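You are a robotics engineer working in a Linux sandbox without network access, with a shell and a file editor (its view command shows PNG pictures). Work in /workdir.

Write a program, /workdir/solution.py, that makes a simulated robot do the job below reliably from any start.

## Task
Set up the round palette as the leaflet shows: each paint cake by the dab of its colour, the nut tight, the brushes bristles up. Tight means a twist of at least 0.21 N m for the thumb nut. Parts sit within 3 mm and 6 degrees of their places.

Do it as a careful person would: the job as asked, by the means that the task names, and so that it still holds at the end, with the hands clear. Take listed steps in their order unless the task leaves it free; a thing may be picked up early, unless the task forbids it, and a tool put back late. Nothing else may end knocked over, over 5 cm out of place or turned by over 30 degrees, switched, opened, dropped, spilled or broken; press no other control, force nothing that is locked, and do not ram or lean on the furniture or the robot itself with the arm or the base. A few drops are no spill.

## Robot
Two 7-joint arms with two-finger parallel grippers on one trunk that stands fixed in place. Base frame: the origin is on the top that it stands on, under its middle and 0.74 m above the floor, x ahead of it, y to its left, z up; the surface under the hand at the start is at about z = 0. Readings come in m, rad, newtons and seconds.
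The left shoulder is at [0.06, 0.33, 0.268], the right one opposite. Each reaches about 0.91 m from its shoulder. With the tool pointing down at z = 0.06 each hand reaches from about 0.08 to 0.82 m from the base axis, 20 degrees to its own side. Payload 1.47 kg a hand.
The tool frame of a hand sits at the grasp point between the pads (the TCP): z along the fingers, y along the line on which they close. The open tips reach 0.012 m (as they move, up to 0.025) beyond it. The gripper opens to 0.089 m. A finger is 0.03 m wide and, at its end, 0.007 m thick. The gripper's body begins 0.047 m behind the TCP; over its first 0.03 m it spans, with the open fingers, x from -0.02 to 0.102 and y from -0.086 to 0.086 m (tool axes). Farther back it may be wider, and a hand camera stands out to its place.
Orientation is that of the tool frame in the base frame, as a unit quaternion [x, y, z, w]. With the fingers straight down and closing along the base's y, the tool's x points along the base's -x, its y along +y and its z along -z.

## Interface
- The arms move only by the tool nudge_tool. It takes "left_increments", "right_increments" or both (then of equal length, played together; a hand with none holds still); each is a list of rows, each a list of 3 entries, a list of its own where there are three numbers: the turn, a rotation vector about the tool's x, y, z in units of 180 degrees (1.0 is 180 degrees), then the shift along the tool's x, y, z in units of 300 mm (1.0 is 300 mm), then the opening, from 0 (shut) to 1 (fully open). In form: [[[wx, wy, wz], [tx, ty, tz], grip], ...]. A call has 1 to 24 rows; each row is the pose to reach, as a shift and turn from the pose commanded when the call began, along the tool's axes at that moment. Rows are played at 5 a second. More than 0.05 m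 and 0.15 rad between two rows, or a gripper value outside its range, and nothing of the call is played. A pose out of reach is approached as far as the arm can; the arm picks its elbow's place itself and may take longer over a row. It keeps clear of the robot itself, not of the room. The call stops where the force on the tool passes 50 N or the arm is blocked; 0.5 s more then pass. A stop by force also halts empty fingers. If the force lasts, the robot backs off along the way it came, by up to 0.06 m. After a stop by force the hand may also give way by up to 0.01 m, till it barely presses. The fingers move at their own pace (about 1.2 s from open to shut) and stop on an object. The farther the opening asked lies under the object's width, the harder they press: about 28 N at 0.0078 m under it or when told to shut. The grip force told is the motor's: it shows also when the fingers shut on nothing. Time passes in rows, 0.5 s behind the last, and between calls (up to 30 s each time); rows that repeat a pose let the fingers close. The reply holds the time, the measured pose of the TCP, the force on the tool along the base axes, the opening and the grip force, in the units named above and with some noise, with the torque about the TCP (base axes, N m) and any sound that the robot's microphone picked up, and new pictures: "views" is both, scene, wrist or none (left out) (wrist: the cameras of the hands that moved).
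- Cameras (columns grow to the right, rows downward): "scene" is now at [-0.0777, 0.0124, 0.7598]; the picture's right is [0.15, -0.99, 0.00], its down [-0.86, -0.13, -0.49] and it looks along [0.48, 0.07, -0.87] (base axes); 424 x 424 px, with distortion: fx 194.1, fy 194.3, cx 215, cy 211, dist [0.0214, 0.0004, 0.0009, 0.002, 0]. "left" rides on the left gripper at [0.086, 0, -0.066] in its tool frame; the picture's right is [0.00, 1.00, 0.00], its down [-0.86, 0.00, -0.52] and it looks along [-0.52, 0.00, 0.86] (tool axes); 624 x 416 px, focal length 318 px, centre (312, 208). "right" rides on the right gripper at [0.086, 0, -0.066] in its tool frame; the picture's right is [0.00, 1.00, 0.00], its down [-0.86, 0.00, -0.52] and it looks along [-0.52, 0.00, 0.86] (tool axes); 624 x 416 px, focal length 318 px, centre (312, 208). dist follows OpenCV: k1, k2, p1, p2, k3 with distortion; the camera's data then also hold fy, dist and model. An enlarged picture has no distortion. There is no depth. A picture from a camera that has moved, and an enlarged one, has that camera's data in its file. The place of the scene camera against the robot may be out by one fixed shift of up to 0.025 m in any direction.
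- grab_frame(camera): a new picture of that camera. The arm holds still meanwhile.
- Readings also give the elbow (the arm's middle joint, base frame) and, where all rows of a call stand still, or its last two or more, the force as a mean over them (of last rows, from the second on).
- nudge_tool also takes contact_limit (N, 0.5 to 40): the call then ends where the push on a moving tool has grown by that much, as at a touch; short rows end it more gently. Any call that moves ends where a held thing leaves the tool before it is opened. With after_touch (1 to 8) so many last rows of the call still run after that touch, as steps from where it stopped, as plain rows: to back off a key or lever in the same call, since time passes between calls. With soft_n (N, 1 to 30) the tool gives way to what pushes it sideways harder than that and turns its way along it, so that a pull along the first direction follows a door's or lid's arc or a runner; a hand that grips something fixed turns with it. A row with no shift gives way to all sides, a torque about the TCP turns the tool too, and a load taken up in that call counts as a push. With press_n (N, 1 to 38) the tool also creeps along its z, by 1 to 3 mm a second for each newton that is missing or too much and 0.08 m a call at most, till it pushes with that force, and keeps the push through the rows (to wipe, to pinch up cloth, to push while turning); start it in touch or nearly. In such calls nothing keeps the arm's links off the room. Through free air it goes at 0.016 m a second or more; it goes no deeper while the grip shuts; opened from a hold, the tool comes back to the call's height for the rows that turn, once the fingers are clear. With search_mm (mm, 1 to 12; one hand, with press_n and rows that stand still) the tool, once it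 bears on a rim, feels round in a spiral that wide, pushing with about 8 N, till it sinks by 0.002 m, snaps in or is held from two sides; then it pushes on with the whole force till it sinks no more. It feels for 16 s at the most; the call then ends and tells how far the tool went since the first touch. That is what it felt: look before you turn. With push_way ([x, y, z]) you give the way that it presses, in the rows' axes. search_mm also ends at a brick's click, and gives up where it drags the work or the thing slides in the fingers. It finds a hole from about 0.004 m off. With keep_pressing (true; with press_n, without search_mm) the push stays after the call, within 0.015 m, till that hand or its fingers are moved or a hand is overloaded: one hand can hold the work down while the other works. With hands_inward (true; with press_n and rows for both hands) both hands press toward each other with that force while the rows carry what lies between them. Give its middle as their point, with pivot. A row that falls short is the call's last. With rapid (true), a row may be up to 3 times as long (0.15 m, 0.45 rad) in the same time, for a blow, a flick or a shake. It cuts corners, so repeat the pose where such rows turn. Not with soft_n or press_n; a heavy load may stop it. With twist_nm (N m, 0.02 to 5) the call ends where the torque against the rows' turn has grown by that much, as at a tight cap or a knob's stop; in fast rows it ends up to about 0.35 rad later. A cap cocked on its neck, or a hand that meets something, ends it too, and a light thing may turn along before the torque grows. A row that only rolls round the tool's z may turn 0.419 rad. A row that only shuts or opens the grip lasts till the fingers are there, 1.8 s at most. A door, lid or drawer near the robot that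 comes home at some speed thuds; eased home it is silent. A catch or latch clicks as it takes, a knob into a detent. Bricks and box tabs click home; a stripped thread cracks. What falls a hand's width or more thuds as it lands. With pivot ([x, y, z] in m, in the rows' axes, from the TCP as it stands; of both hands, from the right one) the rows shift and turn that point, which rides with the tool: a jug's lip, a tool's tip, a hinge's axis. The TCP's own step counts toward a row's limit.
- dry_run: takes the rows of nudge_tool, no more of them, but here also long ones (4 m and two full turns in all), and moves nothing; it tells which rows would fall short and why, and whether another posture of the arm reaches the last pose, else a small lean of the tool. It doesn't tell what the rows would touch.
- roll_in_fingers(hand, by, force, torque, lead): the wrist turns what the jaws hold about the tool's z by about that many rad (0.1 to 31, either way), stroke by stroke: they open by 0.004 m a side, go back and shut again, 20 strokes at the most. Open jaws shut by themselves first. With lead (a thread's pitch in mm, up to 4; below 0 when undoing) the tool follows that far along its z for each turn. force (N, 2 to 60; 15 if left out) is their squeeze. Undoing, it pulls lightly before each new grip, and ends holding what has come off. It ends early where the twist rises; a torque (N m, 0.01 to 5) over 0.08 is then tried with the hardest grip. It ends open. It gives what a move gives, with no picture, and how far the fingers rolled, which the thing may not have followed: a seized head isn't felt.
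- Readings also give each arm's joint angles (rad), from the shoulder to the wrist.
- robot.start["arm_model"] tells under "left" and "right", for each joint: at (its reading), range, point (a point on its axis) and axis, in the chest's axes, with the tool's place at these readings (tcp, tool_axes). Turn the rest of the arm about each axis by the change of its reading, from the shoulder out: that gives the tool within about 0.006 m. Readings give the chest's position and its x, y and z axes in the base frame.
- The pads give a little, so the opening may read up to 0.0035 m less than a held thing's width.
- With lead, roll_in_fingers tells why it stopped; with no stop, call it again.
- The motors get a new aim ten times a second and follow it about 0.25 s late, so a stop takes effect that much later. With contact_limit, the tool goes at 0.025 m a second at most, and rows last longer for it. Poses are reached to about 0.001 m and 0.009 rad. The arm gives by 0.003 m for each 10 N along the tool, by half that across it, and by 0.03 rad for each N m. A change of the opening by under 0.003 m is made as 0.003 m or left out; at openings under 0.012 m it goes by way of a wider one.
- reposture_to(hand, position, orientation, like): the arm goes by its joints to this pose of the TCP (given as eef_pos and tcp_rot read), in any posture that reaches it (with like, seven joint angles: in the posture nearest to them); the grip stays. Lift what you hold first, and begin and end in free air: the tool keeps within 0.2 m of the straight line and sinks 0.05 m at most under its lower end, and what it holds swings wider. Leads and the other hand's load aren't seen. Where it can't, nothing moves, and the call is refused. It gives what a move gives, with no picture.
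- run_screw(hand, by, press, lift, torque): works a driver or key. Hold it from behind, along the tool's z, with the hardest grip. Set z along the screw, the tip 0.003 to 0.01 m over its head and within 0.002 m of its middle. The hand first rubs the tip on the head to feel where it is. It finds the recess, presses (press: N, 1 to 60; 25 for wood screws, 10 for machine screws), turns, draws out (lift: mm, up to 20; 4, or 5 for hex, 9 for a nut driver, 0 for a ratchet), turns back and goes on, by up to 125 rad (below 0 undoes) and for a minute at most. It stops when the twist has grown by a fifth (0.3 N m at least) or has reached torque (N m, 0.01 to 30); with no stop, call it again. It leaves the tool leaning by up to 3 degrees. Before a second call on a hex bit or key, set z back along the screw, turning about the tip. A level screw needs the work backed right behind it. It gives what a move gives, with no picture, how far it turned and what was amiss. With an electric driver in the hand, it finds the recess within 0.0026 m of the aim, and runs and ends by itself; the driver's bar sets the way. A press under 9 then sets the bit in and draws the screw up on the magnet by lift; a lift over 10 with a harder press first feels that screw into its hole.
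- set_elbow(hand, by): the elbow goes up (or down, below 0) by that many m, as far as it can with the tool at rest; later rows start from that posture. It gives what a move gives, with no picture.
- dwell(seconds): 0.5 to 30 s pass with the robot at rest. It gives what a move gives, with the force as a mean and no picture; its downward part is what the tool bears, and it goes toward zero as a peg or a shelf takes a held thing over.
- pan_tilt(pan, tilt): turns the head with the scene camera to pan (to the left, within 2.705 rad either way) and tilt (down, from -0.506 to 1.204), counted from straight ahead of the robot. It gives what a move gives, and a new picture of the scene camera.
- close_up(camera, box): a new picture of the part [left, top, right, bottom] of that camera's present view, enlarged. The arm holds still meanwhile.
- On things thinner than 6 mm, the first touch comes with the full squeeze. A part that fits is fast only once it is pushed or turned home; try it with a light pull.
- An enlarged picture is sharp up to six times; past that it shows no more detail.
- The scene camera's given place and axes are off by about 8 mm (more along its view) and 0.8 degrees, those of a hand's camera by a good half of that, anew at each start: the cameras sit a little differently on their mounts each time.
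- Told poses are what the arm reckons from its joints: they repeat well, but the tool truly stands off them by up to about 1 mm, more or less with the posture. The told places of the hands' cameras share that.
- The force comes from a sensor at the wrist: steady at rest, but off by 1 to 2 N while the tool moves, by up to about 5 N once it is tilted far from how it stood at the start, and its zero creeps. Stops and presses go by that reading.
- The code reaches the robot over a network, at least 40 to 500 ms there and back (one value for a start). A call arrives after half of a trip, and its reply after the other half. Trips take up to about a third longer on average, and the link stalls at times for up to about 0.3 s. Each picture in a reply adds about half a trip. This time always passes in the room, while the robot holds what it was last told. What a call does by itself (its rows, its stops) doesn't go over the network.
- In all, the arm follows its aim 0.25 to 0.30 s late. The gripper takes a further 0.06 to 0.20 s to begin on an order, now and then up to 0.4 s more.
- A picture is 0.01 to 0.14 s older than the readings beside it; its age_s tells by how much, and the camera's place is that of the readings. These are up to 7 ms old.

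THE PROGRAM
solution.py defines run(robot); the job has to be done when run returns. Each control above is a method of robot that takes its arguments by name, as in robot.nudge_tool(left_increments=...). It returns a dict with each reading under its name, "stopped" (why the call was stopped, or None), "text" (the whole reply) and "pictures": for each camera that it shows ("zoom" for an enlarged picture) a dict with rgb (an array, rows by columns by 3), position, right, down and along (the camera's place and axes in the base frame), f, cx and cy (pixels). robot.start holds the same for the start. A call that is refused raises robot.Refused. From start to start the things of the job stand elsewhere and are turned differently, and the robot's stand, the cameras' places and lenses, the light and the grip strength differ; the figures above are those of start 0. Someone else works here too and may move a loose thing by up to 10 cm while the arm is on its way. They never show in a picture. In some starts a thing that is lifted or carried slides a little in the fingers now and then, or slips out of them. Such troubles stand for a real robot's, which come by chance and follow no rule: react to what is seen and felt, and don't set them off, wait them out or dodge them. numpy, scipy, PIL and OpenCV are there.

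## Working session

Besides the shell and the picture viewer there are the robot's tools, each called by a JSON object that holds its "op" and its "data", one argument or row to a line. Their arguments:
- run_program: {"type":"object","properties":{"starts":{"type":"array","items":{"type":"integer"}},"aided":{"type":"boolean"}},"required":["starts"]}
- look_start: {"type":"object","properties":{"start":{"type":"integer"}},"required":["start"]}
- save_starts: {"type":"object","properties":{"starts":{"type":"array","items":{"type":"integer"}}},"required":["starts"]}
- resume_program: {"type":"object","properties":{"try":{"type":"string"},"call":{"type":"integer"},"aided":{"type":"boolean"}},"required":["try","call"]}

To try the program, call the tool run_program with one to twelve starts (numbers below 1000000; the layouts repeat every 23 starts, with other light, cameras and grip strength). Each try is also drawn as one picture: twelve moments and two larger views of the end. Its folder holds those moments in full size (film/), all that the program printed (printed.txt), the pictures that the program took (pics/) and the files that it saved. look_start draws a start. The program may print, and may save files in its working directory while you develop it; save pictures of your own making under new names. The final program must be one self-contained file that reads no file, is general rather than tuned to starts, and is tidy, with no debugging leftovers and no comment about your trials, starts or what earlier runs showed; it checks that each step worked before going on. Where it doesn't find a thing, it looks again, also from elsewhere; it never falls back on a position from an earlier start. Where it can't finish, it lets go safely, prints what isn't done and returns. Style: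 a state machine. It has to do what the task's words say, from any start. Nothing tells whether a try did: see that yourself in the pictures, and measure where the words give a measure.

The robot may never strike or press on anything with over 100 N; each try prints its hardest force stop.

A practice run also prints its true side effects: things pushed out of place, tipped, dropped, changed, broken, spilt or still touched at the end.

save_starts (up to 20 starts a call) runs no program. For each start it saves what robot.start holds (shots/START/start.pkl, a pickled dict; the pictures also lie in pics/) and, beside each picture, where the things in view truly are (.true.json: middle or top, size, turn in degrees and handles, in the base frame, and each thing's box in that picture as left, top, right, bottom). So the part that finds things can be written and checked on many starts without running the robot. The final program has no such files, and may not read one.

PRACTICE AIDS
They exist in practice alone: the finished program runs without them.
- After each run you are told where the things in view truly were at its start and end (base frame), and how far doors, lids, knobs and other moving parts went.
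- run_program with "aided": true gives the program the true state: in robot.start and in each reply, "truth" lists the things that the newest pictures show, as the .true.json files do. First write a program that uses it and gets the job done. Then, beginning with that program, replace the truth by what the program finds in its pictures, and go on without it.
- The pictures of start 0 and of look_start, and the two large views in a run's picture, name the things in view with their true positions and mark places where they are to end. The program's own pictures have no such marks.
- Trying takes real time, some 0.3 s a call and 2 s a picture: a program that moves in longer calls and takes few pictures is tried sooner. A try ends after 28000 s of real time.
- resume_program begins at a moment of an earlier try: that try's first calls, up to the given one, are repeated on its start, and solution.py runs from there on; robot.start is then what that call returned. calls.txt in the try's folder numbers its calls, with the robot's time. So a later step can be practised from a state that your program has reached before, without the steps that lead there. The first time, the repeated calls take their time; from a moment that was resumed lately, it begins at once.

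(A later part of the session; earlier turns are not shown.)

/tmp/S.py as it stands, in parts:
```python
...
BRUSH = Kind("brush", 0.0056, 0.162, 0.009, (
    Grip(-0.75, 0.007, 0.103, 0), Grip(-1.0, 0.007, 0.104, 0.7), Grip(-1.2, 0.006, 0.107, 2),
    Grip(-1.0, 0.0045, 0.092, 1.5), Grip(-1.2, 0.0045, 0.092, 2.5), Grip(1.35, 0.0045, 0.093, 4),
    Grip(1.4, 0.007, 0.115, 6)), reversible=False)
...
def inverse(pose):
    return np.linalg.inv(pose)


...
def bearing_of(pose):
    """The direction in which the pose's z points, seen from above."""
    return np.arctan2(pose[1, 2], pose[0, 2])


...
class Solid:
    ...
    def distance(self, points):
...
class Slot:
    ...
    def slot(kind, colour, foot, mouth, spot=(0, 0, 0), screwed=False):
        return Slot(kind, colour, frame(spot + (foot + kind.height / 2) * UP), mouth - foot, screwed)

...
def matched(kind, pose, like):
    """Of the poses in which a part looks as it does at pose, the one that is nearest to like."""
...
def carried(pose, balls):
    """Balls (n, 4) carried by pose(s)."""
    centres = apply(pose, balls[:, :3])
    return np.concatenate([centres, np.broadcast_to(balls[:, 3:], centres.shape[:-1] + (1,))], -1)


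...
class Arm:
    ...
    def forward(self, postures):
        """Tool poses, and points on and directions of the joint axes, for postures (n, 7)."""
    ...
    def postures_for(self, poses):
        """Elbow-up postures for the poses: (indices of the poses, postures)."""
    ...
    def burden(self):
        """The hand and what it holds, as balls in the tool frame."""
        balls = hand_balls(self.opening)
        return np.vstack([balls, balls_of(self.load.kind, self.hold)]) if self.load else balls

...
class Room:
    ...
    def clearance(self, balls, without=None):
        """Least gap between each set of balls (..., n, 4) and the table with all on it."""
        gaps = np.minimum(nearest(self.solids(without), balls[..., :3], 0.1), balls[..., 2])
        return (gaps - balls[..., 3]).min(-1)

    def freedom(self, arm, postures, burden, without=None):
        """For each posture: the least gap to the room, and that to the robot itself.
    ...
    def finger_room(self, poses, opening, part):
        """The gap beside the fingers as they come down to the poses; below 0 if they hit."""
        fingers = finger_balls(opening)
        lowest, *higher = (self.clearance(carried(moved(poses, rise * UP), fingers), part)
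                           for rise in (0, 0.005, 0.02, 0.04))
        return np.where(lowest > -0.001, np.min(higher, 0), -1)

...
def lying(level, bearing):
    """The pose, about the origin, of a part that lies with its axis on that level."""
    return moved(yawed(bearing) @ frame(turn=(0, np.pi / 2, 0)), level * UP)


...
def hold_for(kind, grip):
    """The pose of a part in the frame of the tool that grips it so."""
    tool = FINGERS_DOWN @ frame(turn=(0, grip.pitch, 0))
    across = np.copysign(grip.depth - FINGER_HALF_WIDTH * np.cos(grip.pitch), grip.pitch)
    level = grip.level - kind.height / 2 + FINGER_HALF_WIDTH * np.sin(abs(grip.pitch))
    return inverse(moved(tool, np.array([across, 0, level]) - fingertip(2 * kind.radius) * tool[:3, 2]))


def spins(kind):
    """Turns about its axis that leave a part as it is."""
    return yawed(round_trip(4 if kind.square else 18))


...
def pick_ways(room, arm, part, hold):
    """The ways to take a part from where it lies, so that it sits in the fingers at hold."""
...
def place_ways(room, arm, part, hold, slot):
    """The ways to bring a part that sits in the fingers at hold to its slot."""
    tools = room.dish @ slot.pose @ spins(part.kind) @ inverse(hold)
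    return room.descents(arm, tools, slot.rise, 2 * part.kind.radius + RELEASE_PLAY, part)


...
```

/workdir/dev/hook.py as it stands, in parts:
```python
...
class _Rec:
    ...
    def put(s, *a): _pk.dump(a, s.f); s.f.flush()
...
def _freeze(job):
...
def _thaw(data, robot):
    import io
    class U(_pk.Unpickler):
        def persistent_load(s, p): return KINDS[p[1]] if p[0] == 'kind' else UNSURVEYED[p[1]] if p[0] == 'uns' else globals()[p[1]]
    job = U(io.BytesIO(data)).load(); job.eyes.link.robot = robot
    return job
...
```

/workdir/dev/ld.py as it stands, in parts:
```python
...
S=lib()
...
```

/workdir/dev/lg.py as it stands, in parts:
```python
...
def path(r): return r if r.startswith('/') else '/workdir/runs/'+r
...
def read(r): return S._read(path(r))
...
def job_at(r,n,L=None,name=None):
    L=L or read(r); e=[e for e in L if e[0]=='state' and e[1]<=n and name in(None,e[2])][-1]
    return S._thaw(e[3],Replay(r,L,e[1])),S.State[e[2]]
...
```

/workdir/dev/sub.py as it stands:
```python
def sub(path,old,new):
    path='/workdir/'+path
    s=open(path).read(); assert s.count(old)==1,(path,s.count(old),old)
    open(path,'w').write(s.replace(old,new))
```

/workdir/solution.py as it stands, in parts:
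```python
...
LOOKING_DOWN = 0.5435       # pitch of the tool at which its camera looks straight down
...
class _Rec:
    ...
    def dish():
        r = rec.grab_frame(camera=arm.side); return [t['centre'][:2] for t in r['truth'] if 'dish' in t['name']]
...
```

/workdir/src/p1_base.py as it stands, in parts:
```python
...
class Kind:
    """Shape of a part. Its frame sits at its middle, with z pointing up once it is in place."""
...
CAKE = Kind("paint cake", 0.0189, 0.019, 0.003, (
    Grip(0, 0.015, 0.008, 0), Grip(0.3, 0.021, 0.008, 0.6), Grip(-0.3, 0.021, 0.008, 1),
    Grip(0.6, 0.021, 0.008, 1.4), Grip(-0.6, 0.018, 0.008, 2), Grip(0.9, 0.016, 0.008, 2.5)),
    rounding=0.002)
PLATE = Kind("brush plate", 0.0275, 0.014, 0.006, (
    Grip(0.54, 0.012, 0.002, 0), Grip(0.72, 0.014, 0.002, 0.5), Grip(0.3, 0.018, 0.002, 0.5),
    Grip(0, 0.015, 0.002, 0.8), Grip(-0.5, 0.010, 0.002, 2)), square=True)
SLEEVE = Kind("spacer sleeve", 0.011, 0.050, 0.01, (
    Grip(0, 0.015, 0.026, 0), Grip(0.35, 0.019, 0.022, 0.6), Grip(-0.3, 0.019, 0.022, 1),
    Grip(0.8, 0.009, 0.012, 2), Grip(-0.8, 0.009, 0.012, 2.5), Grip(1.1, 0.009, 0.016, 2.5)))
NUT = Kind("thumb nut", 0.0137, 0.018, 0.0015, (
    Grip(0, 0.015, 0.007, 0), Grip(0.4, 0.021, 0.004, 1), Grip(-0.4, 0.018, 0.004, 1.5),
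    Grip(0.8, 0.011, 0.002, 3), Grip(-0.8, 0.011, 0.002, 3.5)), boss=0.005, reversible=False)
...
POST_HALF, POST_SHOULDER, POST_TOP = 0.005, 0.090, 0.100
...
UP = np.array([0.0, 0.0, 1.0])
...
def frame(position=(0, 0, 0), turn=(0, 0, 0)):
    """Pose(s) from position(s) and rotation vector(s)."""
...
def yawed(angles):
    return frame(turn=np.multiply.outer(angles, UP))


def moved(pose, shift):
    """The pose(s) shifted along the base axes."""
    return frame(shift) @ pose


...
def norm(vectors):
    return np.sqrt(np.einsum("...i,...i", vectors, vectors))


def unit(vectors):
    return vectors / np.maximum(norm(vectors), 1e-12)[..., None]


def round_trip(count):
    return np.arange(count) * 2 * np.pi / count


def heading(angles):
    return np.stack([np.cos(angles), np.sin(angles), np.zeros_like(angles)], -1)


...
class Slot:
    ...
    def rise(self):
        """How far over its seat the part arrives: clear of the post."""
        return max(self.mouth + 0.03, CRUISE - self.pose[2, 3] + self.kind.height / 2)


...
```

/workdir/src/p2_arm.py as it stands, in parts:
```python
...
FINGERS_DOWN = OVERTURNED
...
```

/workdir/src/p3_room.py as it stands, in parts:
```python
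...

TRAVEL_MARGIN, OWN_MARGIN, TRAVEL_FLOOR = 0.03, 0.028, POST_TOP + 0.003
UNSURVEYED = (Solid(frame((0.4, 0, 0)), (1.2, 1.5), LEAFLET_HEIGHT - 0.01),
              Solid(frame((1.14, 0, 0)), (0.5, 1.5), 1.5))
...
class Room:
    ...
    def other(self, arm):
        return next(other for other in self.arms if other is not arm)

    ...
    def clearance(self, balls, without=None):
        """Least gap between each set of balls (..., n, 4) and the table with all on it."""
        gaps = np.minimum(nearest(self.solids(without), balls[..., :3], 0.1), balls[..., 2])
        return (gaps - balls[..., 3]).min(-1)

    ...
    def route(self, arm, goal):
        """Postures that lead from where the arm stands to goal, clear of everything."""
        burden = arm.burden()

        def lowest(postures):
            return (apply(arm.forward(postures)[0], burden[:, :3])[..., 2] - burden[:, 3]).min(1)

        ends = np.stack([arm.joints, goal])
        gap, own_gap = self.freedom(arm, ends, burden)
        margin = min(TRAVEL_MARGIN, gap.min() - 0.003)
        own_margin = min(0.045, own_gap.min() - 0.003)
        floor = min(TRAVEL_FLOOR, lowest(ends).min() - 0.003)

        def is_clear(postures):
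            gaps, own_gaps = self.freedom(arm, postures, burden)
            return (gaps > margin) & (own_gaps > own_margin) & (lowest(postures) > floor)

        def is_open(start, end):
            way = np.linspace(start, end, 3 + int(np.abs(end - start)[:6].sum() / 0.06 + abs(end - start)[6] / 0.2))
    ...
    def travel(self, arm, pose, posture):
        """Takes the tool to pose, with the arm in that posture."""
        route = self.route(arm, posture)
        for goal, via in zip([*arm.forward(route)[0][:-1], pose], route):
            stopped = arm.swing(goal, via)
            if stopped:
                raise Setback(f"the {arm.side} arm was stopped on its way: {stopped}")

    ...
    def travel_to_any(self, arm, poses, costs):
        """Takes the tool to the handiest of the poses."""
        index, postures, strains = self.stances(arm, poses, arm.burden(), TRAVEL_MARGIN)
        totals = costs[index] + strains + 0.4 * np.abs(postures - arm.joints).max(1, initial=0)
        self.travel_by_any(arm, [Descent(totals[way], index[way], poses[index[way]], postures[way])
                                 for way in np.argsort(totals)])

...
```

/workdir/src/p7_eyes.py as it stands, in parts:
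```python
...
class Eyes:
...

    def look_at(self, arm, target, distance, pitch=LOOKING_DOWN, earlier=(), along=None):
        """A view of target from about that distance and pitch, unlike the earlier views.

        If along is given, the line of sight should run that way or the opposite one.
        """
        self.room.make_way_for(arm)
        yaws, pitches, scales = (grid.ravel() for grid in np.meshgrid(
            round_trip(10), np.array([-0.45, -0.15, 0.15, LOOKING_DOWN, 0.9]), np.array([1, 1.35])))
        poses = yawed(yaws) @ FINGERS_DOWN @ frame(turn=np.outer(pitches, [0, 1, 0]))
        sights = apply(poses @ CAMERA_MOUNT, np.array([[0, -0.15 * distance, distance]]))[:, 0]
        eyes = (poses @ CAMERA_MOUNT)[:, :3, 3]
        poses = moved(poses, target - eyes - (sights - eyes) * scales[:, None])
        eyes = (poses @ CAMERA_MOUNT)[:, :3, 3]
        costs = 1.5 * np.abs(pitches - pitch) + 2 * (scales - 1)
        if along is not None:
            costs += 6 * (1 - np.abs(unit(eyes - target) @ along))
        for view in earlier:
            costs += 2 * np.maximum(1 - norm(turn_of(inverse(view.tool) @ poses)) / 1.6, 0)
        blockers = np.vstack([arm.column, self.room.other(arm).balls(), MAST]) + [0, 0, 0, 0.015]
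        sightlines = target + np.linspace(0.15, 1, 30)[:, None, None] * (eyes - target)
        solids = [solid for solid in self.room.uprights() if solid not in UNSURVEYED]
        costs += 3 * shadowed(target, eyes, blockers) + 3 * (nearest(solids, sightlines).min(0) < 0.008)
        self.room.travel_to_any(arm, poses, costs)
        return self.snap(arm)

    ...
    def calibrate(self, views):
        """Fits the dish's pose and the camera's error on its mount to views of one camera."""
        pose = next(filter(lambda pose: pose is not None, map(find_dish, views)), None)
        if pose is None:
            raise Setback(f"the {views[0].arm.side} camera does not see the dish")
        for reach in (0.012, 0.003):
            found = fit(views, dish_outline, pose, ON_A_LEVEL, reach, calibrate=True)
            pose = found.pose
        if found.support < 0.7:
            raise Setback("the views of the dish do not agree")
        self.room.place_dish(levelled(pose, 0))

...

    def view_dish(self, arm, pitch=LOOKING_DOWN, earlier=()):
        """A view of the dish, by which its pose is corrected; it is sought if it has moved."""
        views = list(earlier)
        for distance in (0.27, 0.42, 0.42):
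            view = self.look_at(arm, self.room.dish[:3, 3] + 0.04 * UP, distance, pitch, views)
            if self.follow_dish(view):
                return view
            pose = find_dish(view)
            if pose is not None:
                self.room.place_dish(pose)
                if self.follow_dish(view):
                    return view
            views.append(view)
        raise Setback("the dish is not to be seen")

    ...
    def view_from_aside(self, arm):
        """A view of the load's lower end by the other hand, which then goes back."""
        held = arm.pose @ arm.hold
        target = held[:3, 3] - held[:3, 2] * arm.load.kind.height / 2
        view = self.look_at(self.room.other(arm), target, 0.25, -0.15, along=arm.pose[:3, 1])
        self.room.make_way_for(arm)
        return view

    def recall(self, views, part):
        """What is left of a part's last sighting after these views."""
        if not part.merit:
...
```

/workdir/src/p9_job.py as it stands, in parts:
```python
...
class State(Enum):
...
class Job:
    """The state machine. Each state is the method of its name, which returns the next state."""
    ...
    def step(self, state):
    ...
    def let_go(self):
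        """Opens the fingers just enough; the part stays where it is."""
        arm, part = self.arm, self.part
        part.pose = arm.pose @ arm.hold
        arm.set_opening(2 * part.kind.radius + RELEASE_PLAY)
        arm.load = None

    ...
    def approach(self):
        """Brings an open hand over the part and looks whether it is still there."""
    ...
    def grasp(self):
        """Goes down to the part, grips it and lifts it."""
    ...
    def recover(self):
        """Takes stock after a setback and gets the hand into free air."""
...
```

```bash
cd /workdir; cat > /tmp/a.py <<'E'
import sys; sys.path[:0]=['/workdir/dev']
from lg import *
r='019_start2'; job,_=job_at(r,479,None,'APPROACH'); room=job.room; part=job.part
print(part.pose,part.rest and part.rest.pose[:3,3],job.slot.pose[:3,3])
for p in room.parts:
    if p.kind is S.BRUSH: print(p.pose[:3,3],p.pose[:3,2],p.seat is not None)
for s in room.fixtures+room.clutter: print('solid',s.pose[:3,3],s.half_width,s.half_height,round(float(s.distance(part.pose[:3,3])),3))
for g in S.BRUSH.grips:
    hold=S.hold_for(S.BRUSH,g)
    print(g,[(a.side,len(S.pick_ways(room,a,part,hold)),len(S.place_ways(room,a,part,hold,job.slot))) for a in room.arms])
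    pose=S.matched(S.BRUSH,part.pose,S.lying(0,S.bearing_of(part.pose))); tools=pose@S.spins(S.BRUSH)@S.inverse(hold)
    tools=tools[(np.abs(tools[:,2,1])<0.1)&(tools[:,2,2]<-0.6)]
    print('   ',room.finger_room(tools,0.025,part),room.clearance(S.carried(tools,S.GRIPPER_BODY),part))
    for a in room.arms:
        i,q=a.postures_for(tools)
        if len(i): print('      ',a.side,room.freedom(a,q,S.GRIPPER_BODY,part))
E
python3 /tmp/a.py | cut -c1-220
```

```text
[[-0.     -0.0021  1.      0.2651]
 [-0.      1.      0.0021  0.4764]
 [-1.     -0.     -0.      0.0056]
 [ 0.      0.      0.      1.    ]] [0.2604 0.473  0.    ] [-0.0187 -0.0187  0.093 ]
[0.3829 0.0523 0.093 ] [-0.0637  0.0096  0.9979] True
[0.2651 0.4764 0.0056] [ 1.      0.0021 -0.    ] False
[0.382 0.015 0.093] [ 0.0079 -0.0039  1.    ] True
[0.3451 0.0507 0.093 ] [-0.0013 -0.0055  1.    ] True
solid [ 0.6934 -0.0177  0.095 ] (0.08, np.float64(0.22500000000000026)) 0.15588457268119896 0.39
solid [ 1.2462 -0.015   0.    ] (0.5, 2) 1.5 0.481
solid [ 0.7962 -1.015   0.    ] (0.2, 0.52) 0.27 1.026
solid [0.7962 0.985  0.    ] (0.2, 0.52) 0.27 0.331
solid [0.3577 0.6386 0.    ] (np.float64(0.1082870101928712), np.float64(0.0772086429595948)) 0.035 0.076
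solid [ 0.3687 -0.4762  0.    ] (np.float64(0.11066222190856943), np.float64(0.04207285404205326)) 0.035 0.895
Grip(pitch=-0.75, depth=0.007, level=0.103, cost=0) [('left', 0, 36), ('right', 0, 41)]
    [-1.] [0.0277]
       left (array([0.0277, 0.0277, 0.0277, 0.0277, 0.0277, 0.0277]), array([0.1902, 0.1898, 0.1742, 0.1756, 0.1902, 0.1743]))
Grip(pitch=-1.0, depth=0.007, level=0.104, cost=0.7) [('left', 0, 41), ('right', 0, 46)]
    [-1.] [0.0488]
       left (array([0.045, 0.045, 0.045, 0.045, 0.045, 0.045]), array([0.1665, 0.1589, 0.1424, 0.141 , 0.1665, 0.1408]))
Grip(pitch=-1.2, depth=0.006, level=0.107, cost=2) [('left', 0, 32), ('right', 0, 46)]
    [-1.] [0.052]
       left (array([0.045, 0.045, 0.045, 0.045, 0.045, 0.045]), array([0.1434, 0.1152, 0.1155, 0.1439, 0.1122, 0.1123]))
Grip(pitch=-1.0, depth=0.0045, level=0.092, cost=1.5) [('left', 0, 35), ('right', 0, 43)]
    [-1.] [0.0464]
       left (array([0.045, 0.045, 0.045, 0.045, 0.045, 0.045]), array([0.161 , 0.1527, 0.1364, 0.135 , 0.1585, 0.1348]))
Grip(pitch=-1.2, depth=0.0045, level=0.092, cost=2.5) [('left', 0, 32), ('right', 0, 45)]
    [-1.] [0.052]
       left (array([0.045, 0.045, 0.045, 0.045, 0.045, 0.045]), array([0.1364, 0.1045, 0.1063, 0.1365, 0.1026, 0.1027]))
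Grip(pitch=1.35, depth=0.0045, level=0.093, cost=4) [('left', 0, 26), ('right', 0, 27)]
    [-1.] [0.052]
       left (array([0.045, 0.045, 0.045, 0.045, 0.045, 0.045]), array([0.1137, 0.0777, 0.0824, 0.1106, 0.1059, 0.1039]))
Grip(pitch=1.4, depth=0.007, level=0.115, cost=6) [('left', 0, 24), ('right', 0, 32)]
    [-1.] [0.052]
       left (array([0.045, 0.045, 0.045, 0.045, 0.045, 0.045]), array([0.1184, 0.0831, 0.0862, 0.1147, 0.1098, 0.1076]))
```

View /workdir/runs/019_start2/film/11_989s.png

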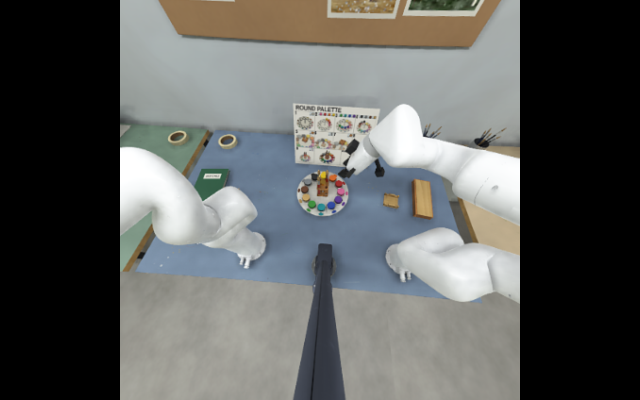

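```bash
cd /workdir; python3 dev/lg.py 019_start8 296 318 | cut -c1-190; python3 dev/lg.py 019_start7 415 423 | cut -c1-220; python3 dev/lg.py 019_start10 316 322 | cut -c1-220;  python3 dev/lg.py 019_start9 276 284 | cut -c1-200
```

```text
296 nudge r 6r g12.0  [481.9, -227.9, 166.7] F [0.1, -0.1, -0.9] w 0.0213 25.3 
-- CARRY spacer sleeve t=424
297 repos r   [384.6, 79.0, 180.8] F [0.0, 0.2, -0.4] w 0.0213 25.3 
-- ALIGN spacer sleeve t=427
298 pic right
299 nudge r 1r g12.0  [385.4, 81.5, 164.3] F [0.4, -0.2, -0.9] w 0.0213 25.2 
300 pic right
-- INSERT spacer sleeve t=428
301 nudge r 1r g12.0 {'contact_limit': 8} [383.5, 82.4, 156.5] F [0.3, 0.4, -0.4] w 0.0213 25.5 
302 nudge r 9r g12.0 {'contact_limit': 8} [384.7, 82.2, 139.5] F [0.6, -0.3, 0.0] w 0.0213 25.1 stopped in row 3 : the force on the tool changed by as much as was ask
303 nudge r 2r g12.0 {'press_n': 8, 'push_way': [0.01, 0.004, 1.0]} [384.7, 82.7, 139.7] F [-1.9, -3.0, 8.6] w 0.0213 25.1 
304 nudge r 2r g12.0 {'press_n': 8, 'push_way': [0.014, 0.008, 1.0]} [384.7, 82.6, 139.6] F [-1.8, -3.2, 8.7] w 0.0213 25.2 
305 nudge r 2r g12.0 {'press_n': 8, 'push_way': [0.014, 0.008, 1.0], 'search_mm': 4} [383.0, 78.9, 113.0] F [1.3, 0.7, -1.9] w 0.0213 25.3 stopped in row 2 : it sank and bears again, or is h
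306 nudge r 2r g12.0 {'press_n': 8, 'push_way': [0.002, -0.058, 0.998]} [383.3, 79.2, 109.7] F [-0.5, -1.9, 4.9] w 0.0213 25.1 
-- RECOVER spacer sleeve t=439
307 nudge r 3r g12.0  [382.3, 78.2, 164.1] F [-0.4, 0.4, -0.5] w 0.0213 25.1 
-- CARRY spacer sleeve t=440
308 repos r   [414.0, 51.2, 200.0] F [0.1, 0.2, -0.6] w 0.0213 25.4 
309 repos r   [494.0, 2.0, 170.5] F [0.3, 0.7, -0.7] w 0.0213 25.0 
310 pic right
311 repos r   [436.9, 36.6, 207.9] F [-0.2, 0.2, -0.9] w 0.0213 25.1 
312 repos r   [385.8, 79.0, 181.9] F [0.5, 0.1, -1.0] w 0.0213 24.7 
-- ALIGN spacer sleeve t=452
313 pic right
314 nudge r 1r g12.0  [386.3, 78.3, 163.7] F [0.1, 0.1, -0.7] w 0.0213 24.9 
315 pic right
-- INSERT spacer sleeve t=453
316 nudge r 1r g12.0 {'contact_limit': 8} [385.9, 78.9, 156.5] F [0.5, 0.4, -0.8] w 0.0213 25.5 
317 nudge r 9r g12.0 {'contact_limit': 8} [386.2, 79.3, 138.7] F [0.0, -0.1, -0.3] w 0.0213 25.0 stopped in row 3 : the force on the tool changed by as much as was ask
318 nudge r 2r g12.0 {'press_n': 8, 'push_way': [0.006, -0.009, 1.0]} [386.0, 79.0, 132.3] F [0.1, 0.7, -0.1] w 0.0213 25.0 
415 nudge r 6r g1.2  [339.8, -285.2, 140.8] F [0.2, 0.1, -0.7] w 0.0122 28.3 
-- CARRY brush t=772
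416 reposture_to REFUSED it found no way there; nothing moved
417 reposture_to REFUSED it found no way there; nothing moved
418 reposture_to REFUSED it found no way there; nothing moved
419 reposture_to REFUSED it found no way there; nothing moved
420 reposture_to REFUSED it found no way there; nothing moved
421 reposture_to REFUSED it found no way there; nothing moved
-- RECOVER brush t=772
422 nudge r 1r g1.2  [341.0, -285.8, 161.1] F [0.1, 0.7, -0.7] w 0.0122 28.1 
-- CARRY brush t=775
423 reposture_to REFUSED it found no way there; nothing moved
316 pic right
-- CHOOSE spacer sleeve t=511
-- APPROACH brush plate t=511
317 repos r   [372.2, -128.8, 232.1] F [0.3, -0.5, 0.2] w 0.0315 0.0 
318 repos r   [231.8, -659.5, 369.7] F [0.1, -0.2, 0.4] w 0.0315 0.1 
319 nudge l 1r g69.0  [229.6, 660.3, 369.8] F [-0.3, 0.0, 0.3] w 0.0693 0.1 
-- RECOVER brush plate t=518
320 nudge l 1r g78.3  [229.8, 660.2, 369.7] F [-0.3, 0.1, 0.2] w 0.0783 0.1 
321 nudge l 2r g78.3  [229.6, 659.4, 389.3] F [-0.1, 0.0, 0.2] w 0.0783 0.1 
-- CHOOSE brush plate t=521
-- APPROACH brush plate t=521
322 nudge l 1r g69.0  [229.7, 659.6, 389.5] F [0.0, 0.1, 0.1] w 0.0693 0.0 
276 pic left
277 nudge l 2r g69.0 {'contact_limit': 5} [465.2, 359.5, 28.2] F [-0.4, -0.2, 0.1] w 0.0688 0.0 
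278 nudge l 1r g45.0  [465.1, 359.5, 28.3] F [-0.7, -0.2, 0.8] w 0.056 28.2 
279 nudge l 6r g45.0  [464.2, 359.0, 128.7] F [-0.3, -0.3, 0.1] w 0.0448 0.0 stopped in row 6 : the held thing left the tool; the commanded pose is
-- RECOVER brush plate t=395
280 nudge l 1r g64.0  [464.3, 359.0, 128.7] F [0.0, -0.7, 0.0] w 0.0636 0.0 
281 nudge l 1r g64.0  [464.2, 358.7, 148.6] F [-0.1, -0.2, 0.6] w 0.0636 0.1 
-- CHOOSE brush plate t=397
-- SEARCH brush plate t=397
282 repos l   [488.2, 289.1, 198.6] F [-0.3, -0.1, 0.0] w 0.0636 0.0 
283 pic left
-- APPROACH brush plate t=398
284 nudge l 1r g69.0  [488.5, 289.0, 198.7] F [-0.5, -0.2, 0.3] w 0.0688 0.0 
```

```bash
cd /workdir; cat > /tmp/a.py <<'E'
import sys; sys.path[:0]=['/workdir/dev']
from lg import *
import glob
for r in sorted(glob.glob('runs/01[689]_*')):
  r=r[5:]; L=read(r); rd=dict(L[0][1]); job=None
  for e in L:
    if e[0]=='state': st=e
    if e[0]=='refused':
        job=S._thaw(st[3],None); job.eyes.link.readings.update(rd); arm=[a for a in job.room.arms if a.side==e[3]['hand']][0]
        q0=arm.joints; q1=np.array(e[3]['like']); way=np.linspace(q0,q1,30); t=arm.forward(way)[0]; g,og=job.room.freedom(arm,way,arm.burden())
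        print(r,e[1],st[2],arm.side,str(arm.load),q0,(q1-q0).round(2),t[0,:3,3].round(2),t[-1,:3,3].round(2),'minz',t[:,2,3].min().round(3),'own',og[0].round(3),og.min().round(3),og[-1].round(3),e[4][:60])
    if e[0]=='call':
        if e[2]=='reposture_to' and r=='019_start7' and 415<e[1]<428: print('   ok',e[1],np.array(rd['right_joint angles']),np.array(e[3]['like']).round(2),np.array(e[4]['right_joint angles']),e[4]['time_s']-rd['time_s'],e[4]['right_eef_pos'])
        rd.update(e[4])
E
python3 /tmp/a.py | cut -c1-280
```

```text
016_start3 134 CARRY left green paint cake [ 1.258  0.103  0.093  2.129 -0.218  1.152  2.562] [-0.87 -0.67 -0.15  0.64  0.38  0.03 -5.11] [ 0.19 -0.07  0.15] [0.26 0.22 0.15] minz 0.15 own 0.077 0.077 0.108 it found no way there; nothing moved
018_start2 288 CARRY left spacer sleeve [ 0.778 -0.065  0.187  2.433  0.661  1.353 -2.517] [ 0.1   0.1  -0.06 -0.31 -0.57  0.26  2.57] [0.11 0.01 0.16] [0.21 0.06 0.19] minz 0.156 own 0.067 0.067 0.148 it found no way there; nothing moved
018_start4 128 CARRY right green paint cake [-0.899 -0.714  0.154  2.841 -0.028  1.281  2.705] [ 1.48  0.02 -0.28 -0.    0.09 -0.02 -5.38] [ 0.18 -0.47  0.15] [ 0.22 -0.22  0.15] minz 0.15 own 0.062 0.062 0.067 it found no way there; nothing moved
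018_start4 252 CARRY right beige paint cake [ 2.026 -1.002 -0.347  2.904  2.215 -0.506 -0.08 ] [-0.92  0.53  0.2  -0.24 -1.54  1.25  0.07] [ 0.13 -0.04  0.22] [0.21 0.02 0.21] minz 0.213 own 0.054 0.054 0.125 it found no way there; nothing moved
018_start4 253 CARRY right beige paint cake [ 2.026 -1.002 -0.347  2.904  2.215 -0.506 -0.08 ] [-0.33  0.14  0.09 -0.06 -0.58  0.43 -0.05] [ 0.13 -0.04  0.22] [0.18 0.04 0.3 ] minz 0.218 own 0.054 0.054 0.086 it found no way there; nothing moved
018_start4 255 CARRY right beige paint cake [ 1.696 -0.871 -0.281  2.845  1.676 -0.103 -0.009] [-1.1   0.42  0.26 -0.17 -1.61  1.31  0.21] [0.19 0.03 0.3 ] [ 0.25 -0.19  0.15] minz 0.15 own 0.085 0.085 0.13 it found no way there; nothing moved
019_start0 262 CARRY left beige paint cake [ 0.199 -0.567  0.457  2.754 -0.009  1.457  2.693] [ 0.22  0.69 -0.48 -0.61  0.35 -0.06 -5.37] [0.2  0.27 0.15] [0.36 0.12 0.15] minz 0.151 own 0.064 0.064 0.194 it found no way there; nothing moved
019_start0 263 CARRY left beige paint cake [ 0.199 -0.567  0.457  2.754 -0.009  1.457  2.693] [ 0.13  0.59 -0.46 -0.48  0.49 -0.18 -5.18] [0.2  0.27 0.15] [0.36 0.13 0.15] minz 0.151 own 0.064 0.064 0.184 it found no way there; nothing moved
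019_start0 264 CARRY left beige paint cake [ 0.199 -0.567  0.457  2.754 -0.009  1.457  2.693] [ 0.07  0.46 -0.44 -0.31  0.63 -0.32 -5.  ] [0.2  0.27 0.15] [0.35 0.13 0.15] minz 0.146 own 0.064 0.064 0.163 it found no way there; nothing moved
019_start10 180 CARRY right blue paint cake [ 0.506 -0.684 -0.096  2.834  0.138  1.223 -2.499] [ 0.86  0.34  0.15 -0.24 -0.33 -0.1   5.06] [ 0.23 -0.21  0.15] [ 0.14 -0.06  0.15] minz 0.15 own 0.088 0.066 0.066 it found no way there; nothing moved
019_start2 354 CARRY left brush plate [ 0.236  0.145 -0.075  1.906 -0.627  1.161  0.606] [ 0.36  0.29  0.02 -0.19  1.    0.47 -3.3 ] [0.58 0.36 0.24] [0.37 0.03 0.16] minz 0.155 own 0.208 0.208 0.217 it found no way there; nothing moved
019_start3 137 CARRY left green paint cake [ 1.25   0.094  0.105  2.142 -0.229  1.14   2.522] [-0.87 -0.66 -0.16  0.63  0.4   0.04 -5.05] [ 0.19 -0.07  0.15] [0.26 0.22 0.15] minz 0.15 own 0.077 0.077 0.11 it found no way there; nothing moved
019_start3 361 CARRY right brush [ 1.25   0.023 -0.035  1.997 -0.182  1.243 -0.82 ] [-0.6   0.95  0.1  -1.23  1.03  0.69  1.93] [0.25 0.08 0.23] [0.38 0.19 0.25] minz 0.224 own 0.081 0.081 0.206 it found no way there; nothing moved
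019_start7 416 CARRY right brush [-1.438  0.464  1.648  2.314 -0.307  1.464 -2.728] [ 2.   -0.63 -1.18 -0.13 -0.05 -0.17  0.74] [ 0.34 -0.28  0.14] [ 0.33 -0.04  0.24] minz 0.119 own 0.106 0.106 0.179 it found no way there; nothing moved
019_start7 417 CARRY right brush [-1.438  0.464  1.648  2.314 -0.307  1.464 -2.728] [ 1.6   0.06 -1.25 -0.85  0.47  0.23  2.55] [ 0.34 -0.28  0.14] [ 0.45 -0.05  0.21] minz 0.141 own 0.106 0.106 0.221 it found no way there; nothing moved
019_start7 418 CARRY right brush [-1.438  0.464  1.648  2.314 -0.307  1.464 -2.728] [ 2.    0.54 -1.26 -1.9   0.14  0.83  1.87] [ 0.34 -0.28  0.14] [0.47 0.01 0.27] minz 0.141 own 0.106 0.106 0.186 it found no way there; nothing moved
019_start7 419 CARRY right brush [-1.438  0.464  1.648  2.314 -0.307  1.464 -2.728] [ 0.84 -0.59 -0.71 -0.13  0.61  0.08  1.99] [ 0.34 -0.28  0.14] [ 0.34 -0.16  0.21] minz 0.138 own 0.106 0.106 0.169 it found no way there; nothing moved
019_start7 420 CARRY right brush [-1.438  0.464  1.648  2.314 -0.307  1.464 -2.728] [ 0.92 -0.94 -0.79 -0.16  0.65  0.24  2.26] [ 0.34 -0.28  0.14] [ 0.31 -0.16  0.27] minz 0.14 own 0.106 0.105 0.135 it found no way there; nothing moved
019_start7 421 CARRY right brush [-1.438  0.464  1.648  2.314 -0.307  1.464 -2.728] [ 0.77 -0.6  -0.75 -0.2   0.54  0.19  1.97] [ 0.34 -0.28  0.14] [ 0.35 -0.21  0.23] minz 0.14 own 0.106 0.106 0.178 it found no way there; nothing moved
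019_start7 423 CARRY right brush [-1.494  0.476  1.723  2.285 -0.297  1.525 -2.723] [ 0.93 -0.98 -0.92 -0.18  0.48  0.34  2.25] [ 0.34 -0.29  0.16] [ 0.3  -0.22  0.31] minz 0.158 own 0.105 0.103 0.13 it found no way there; nothing moved
   ok 424 [-1.494  0.476  1.723  2.285 -0.297  1.525 -2.723] [-0.7   0.09  1.25  2.23 -0.25  1.54 -2.52] [-0.689  0.099  1.248  2.227 -0.255  1.55  -2.508] 2.3999999999999773 [0.3315, -0.2219, 0.1614]
   ok 425 [-0.689  0.099  1.248  2.227 -0.255  1.55  -2.508] [ 2.16 -0.3  -0.58  2.24 -0.65  1.25 -1.29] [ 2.075 -0.283 -0.508  2.241 -0.623  1.227 -1.318] 3.8999999999999773 [0.1752, 0.0673, 0.2626]
   ok 427 [ 2.075 -0.283 -0.508  2.241 -0.623  1.227 -1.318] [ 1.39 -0.04  0.02  2.27 -1.17  1.13 -1.05] [ 1.4   -0.04   0.007  2.265 -1.166  1.131 -1.051] 2.0 [0.3069, 0.087, 0.2501]
019_start9 382 CARRY right brush [ 1.21   0.012  0.     1.836 -0.162  1.401 -0.848] [-0.56  1.    0.07 -1.12  1.01  0.52  1.99] [0.26 0.08 0.29] [0.39 0.19 0.25] minz 0.249 own 0.092 0.092 0.206 it found no way there; nothing moved
```

```bash
cd /workdir; cat > /tmp/e.py <<'E'
import sys; sys.path[:0]=['/workdir/dev']
from sub import sub
b,a,r,f,e,g,j='src/p1_base.py','src/p2_arm.py','src/p3_room.py','src/p6_find.py','src/p7_eyes.py','src/p8_grip.py','src/p9_job.py'
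sub(b,'Kind("thumb nut", 0.0137,','Kind("thumb nut", 0.0135,')
sub(b,'''        """How far over its seat the part arrives: clear of the post."""
''','''        """How far over its seat the part arrives: clear of the post and of the brushes."""
        if self.kind is BRUSH:
            return BRUSH.height + 0.03
''')
sub(r,'TRAVEL_MARGIN, OWN_MARGIN, TRAVEL_FLOOR = 0.03, 0.028, POST_TOP + 0.003\n','''HOVER_MARGIN, OWN_MARGIN = 0.03, 0.028      # least gaps at rest: to the room and to the robot
TRAVEL_MARGIN, TRAVEL_FLOOR = 0.05, POST_TOP + 0.003
FUNNEL = 0.06               # the margin's growth with each rad that a way leads from a tight end
LOADED_SWING = 1.2          # the most that a joint turns at one go while the hand is loaded
''')
sub(r,'balls[..., :3], 0.1), balls','balls[..., :3], 0.12), balls')
sub(r,'        margin = min(TRAVEL_MARGIN, gap.min() - 0.003)\n','')
sub(r,'''            gaps, own_gaps = self.freedom(arm, postures, burden)
            return (gaps > margin) &''','''            gaps, own_gaps = self.freedom(arm, postures, burden)
            funnels = gap - 0.003 + FUNNEL * np.abs(postures[:, None] - ends).max(-1)
            margins = funnels.min(1, initial=TRAVEL_MARGIN)
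            return (gaps > margins) &''')
sub(r,'''        route = self.route(arm, posture)
        for goal''','''        corners = [arm.joints, *self.route(arm, posture)]
        stride = LOADED_SWING if arm.load else np.inf
        route = np.vstack([np.linspace(start, end, 2 + int(np.abs(end - start).max() / stride))[1:]
                           for start, end in zip(corners, corners[1:])])
        for goal''')
sub(r,'arm.burden(), TRAVEL_MARGIN)','arm.burden(), HOVER_MARGIN)')
sub(e,'found.support < 0.7:\n            return False','found.support < 0.6:\n            return False')
sub(e,'''        If along is given, the line of sight should run that way or the opposite one.''','''        If sides are given, the camera should stand in one of these directions from the target.''')
sub(e,'earlier=(), along=None):','earlier=(), sides=()):')
sub(e,'''        if along is not None:
            costs += 6 * (1 - np.abs(unit(eyes - target) @ along))''','''        if len(sides):
            costs += 6 * (1 - (unit(eyes - target) @ np.transpose(sides)).max(1))''')
sub(e,'def view_dish(self, arm, pitch=LOOKING_DOWN, earlier=()):','def view_dish(self, arm, pitch=LOOKING_DOWN, earlier=(), sides=()):')
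sub(e,'distance, pitch, views)\n            if self.follow_dish','distance, pitch, views, sides)\n            if self.follow_dish')
sub(e,'''        view = self.look_at(self.room.other(arm), target, 0.25, -0.15, along=arm.pose[:3, 1])
''','''        try:
            view = self.look_at(self.room.other(arm), target, 0.25, -0.15,
                                sides=np.outer([1, -1], arm.pose[:3, 1]))
        except NoWay:
            view = None
''')
sub(e,'''by the other hand, which then goes back."""''','''by the other hand, if that can get there and back."""''')
E
python3 /tmp/e.py; cat > dev/exp.py <<'E'

def run(robot):
    rec = _Rec(robot); job = Job(rec); state = State.SURVEY; room, eyes = job.room, job.eyes
    while state is not State.CHOOSE: state = job.step(state)
    rng = np.random.default_rng(int(abs(room.dish[0, 3]) * 1e6))
    cakes = [p for p in room.parts if p.kind is CAKE]
    of = lambda k: [p for p in room.parts if p.kind is k]
    todo = [*rng.choice(cakes, 3, replace=False), *of(CAKE)[8:10], of(PLATE)[0], of(SLEEVE)[0], of(NUT)[0], of(BRUSH)[rng.integers(4)], of(BRUSH)[rng.integers(4)], of(PLATE)[1]]
    done = []
    for part in todo:
        if part in done or not part.merit: continue
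        done.append(part)
        job.part = part; job.slot = next(s for s in job.slots if s.kind is part.kind and s.colour == part.colour)
        try:
            job.approach(); job.grasp(); arm = job.arm
            where = rng.random()
            if where < 0.5:
                spot = room.dish[:3, 3] + heading(rng.uniform(0, 7)) * rng.uniform(0.03, 0.12)
            else:
                spot = (arm.pose @ arm.hold)[:3, 3] * [1, 1, 0] + heading(rng.uniform(0, 7)) * rng.uniform(0, 0.06)
            pitch = rng.uniform(-0.9, 0.9)
            poses = moved(yawed(round_trip(10)) @ FINGERS_DOWN @ frame(turn=(0, pitch, 0)), spot + (0.21 if part.kind is BRUSH else 0.165) * UP)
            room.travel_to_any(arm, poses, np.zeros(10))
            job.let_go(); part.merit = 0.0
            rec.dwell(seconds=2)
            rec.put('state', rec.n, 'DROPPED', _freeze(job), str(part), rec.t, 0)
            v = eyes.look_at(arm, part.pose[:3, 3] * [1, 1, 0], 0.36)
            name = {'brush': 'class brush'}.get(str(part), str(part))
            T = [t for t in eyes.link.readings['truth'] if t['name'] == name]
            T = [t for t in T if all(not p.merit or p.kind is not part.kind or norm(p.pose[:3, 3] - t['centre']) > 0.015 for p in room.parts)]
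            spot = np.array(T[0]['centre']) if T else part.pose[:3, 3] * [1, 1, 0]
            print(part, np.round(part.pose[:3, 3], 3), 'dish' if where < 0.5 else 'mat', [(t['centre'], t.get('tilt')) for t in T])
            views = [v]
            for k in range(3): views.append(eyes.look_at(arm, spot, 0.2 if T else 0.25, 0.15, views))
        except Setback as s:
            print(part, 'setback', s)
            if job.arm.load: job.let_go()
            job.recover()
E
bash dev/build.sh dev/hook.py dev/exp.py; python3 -m py_compile solution.py
```

```text
(no output)
```

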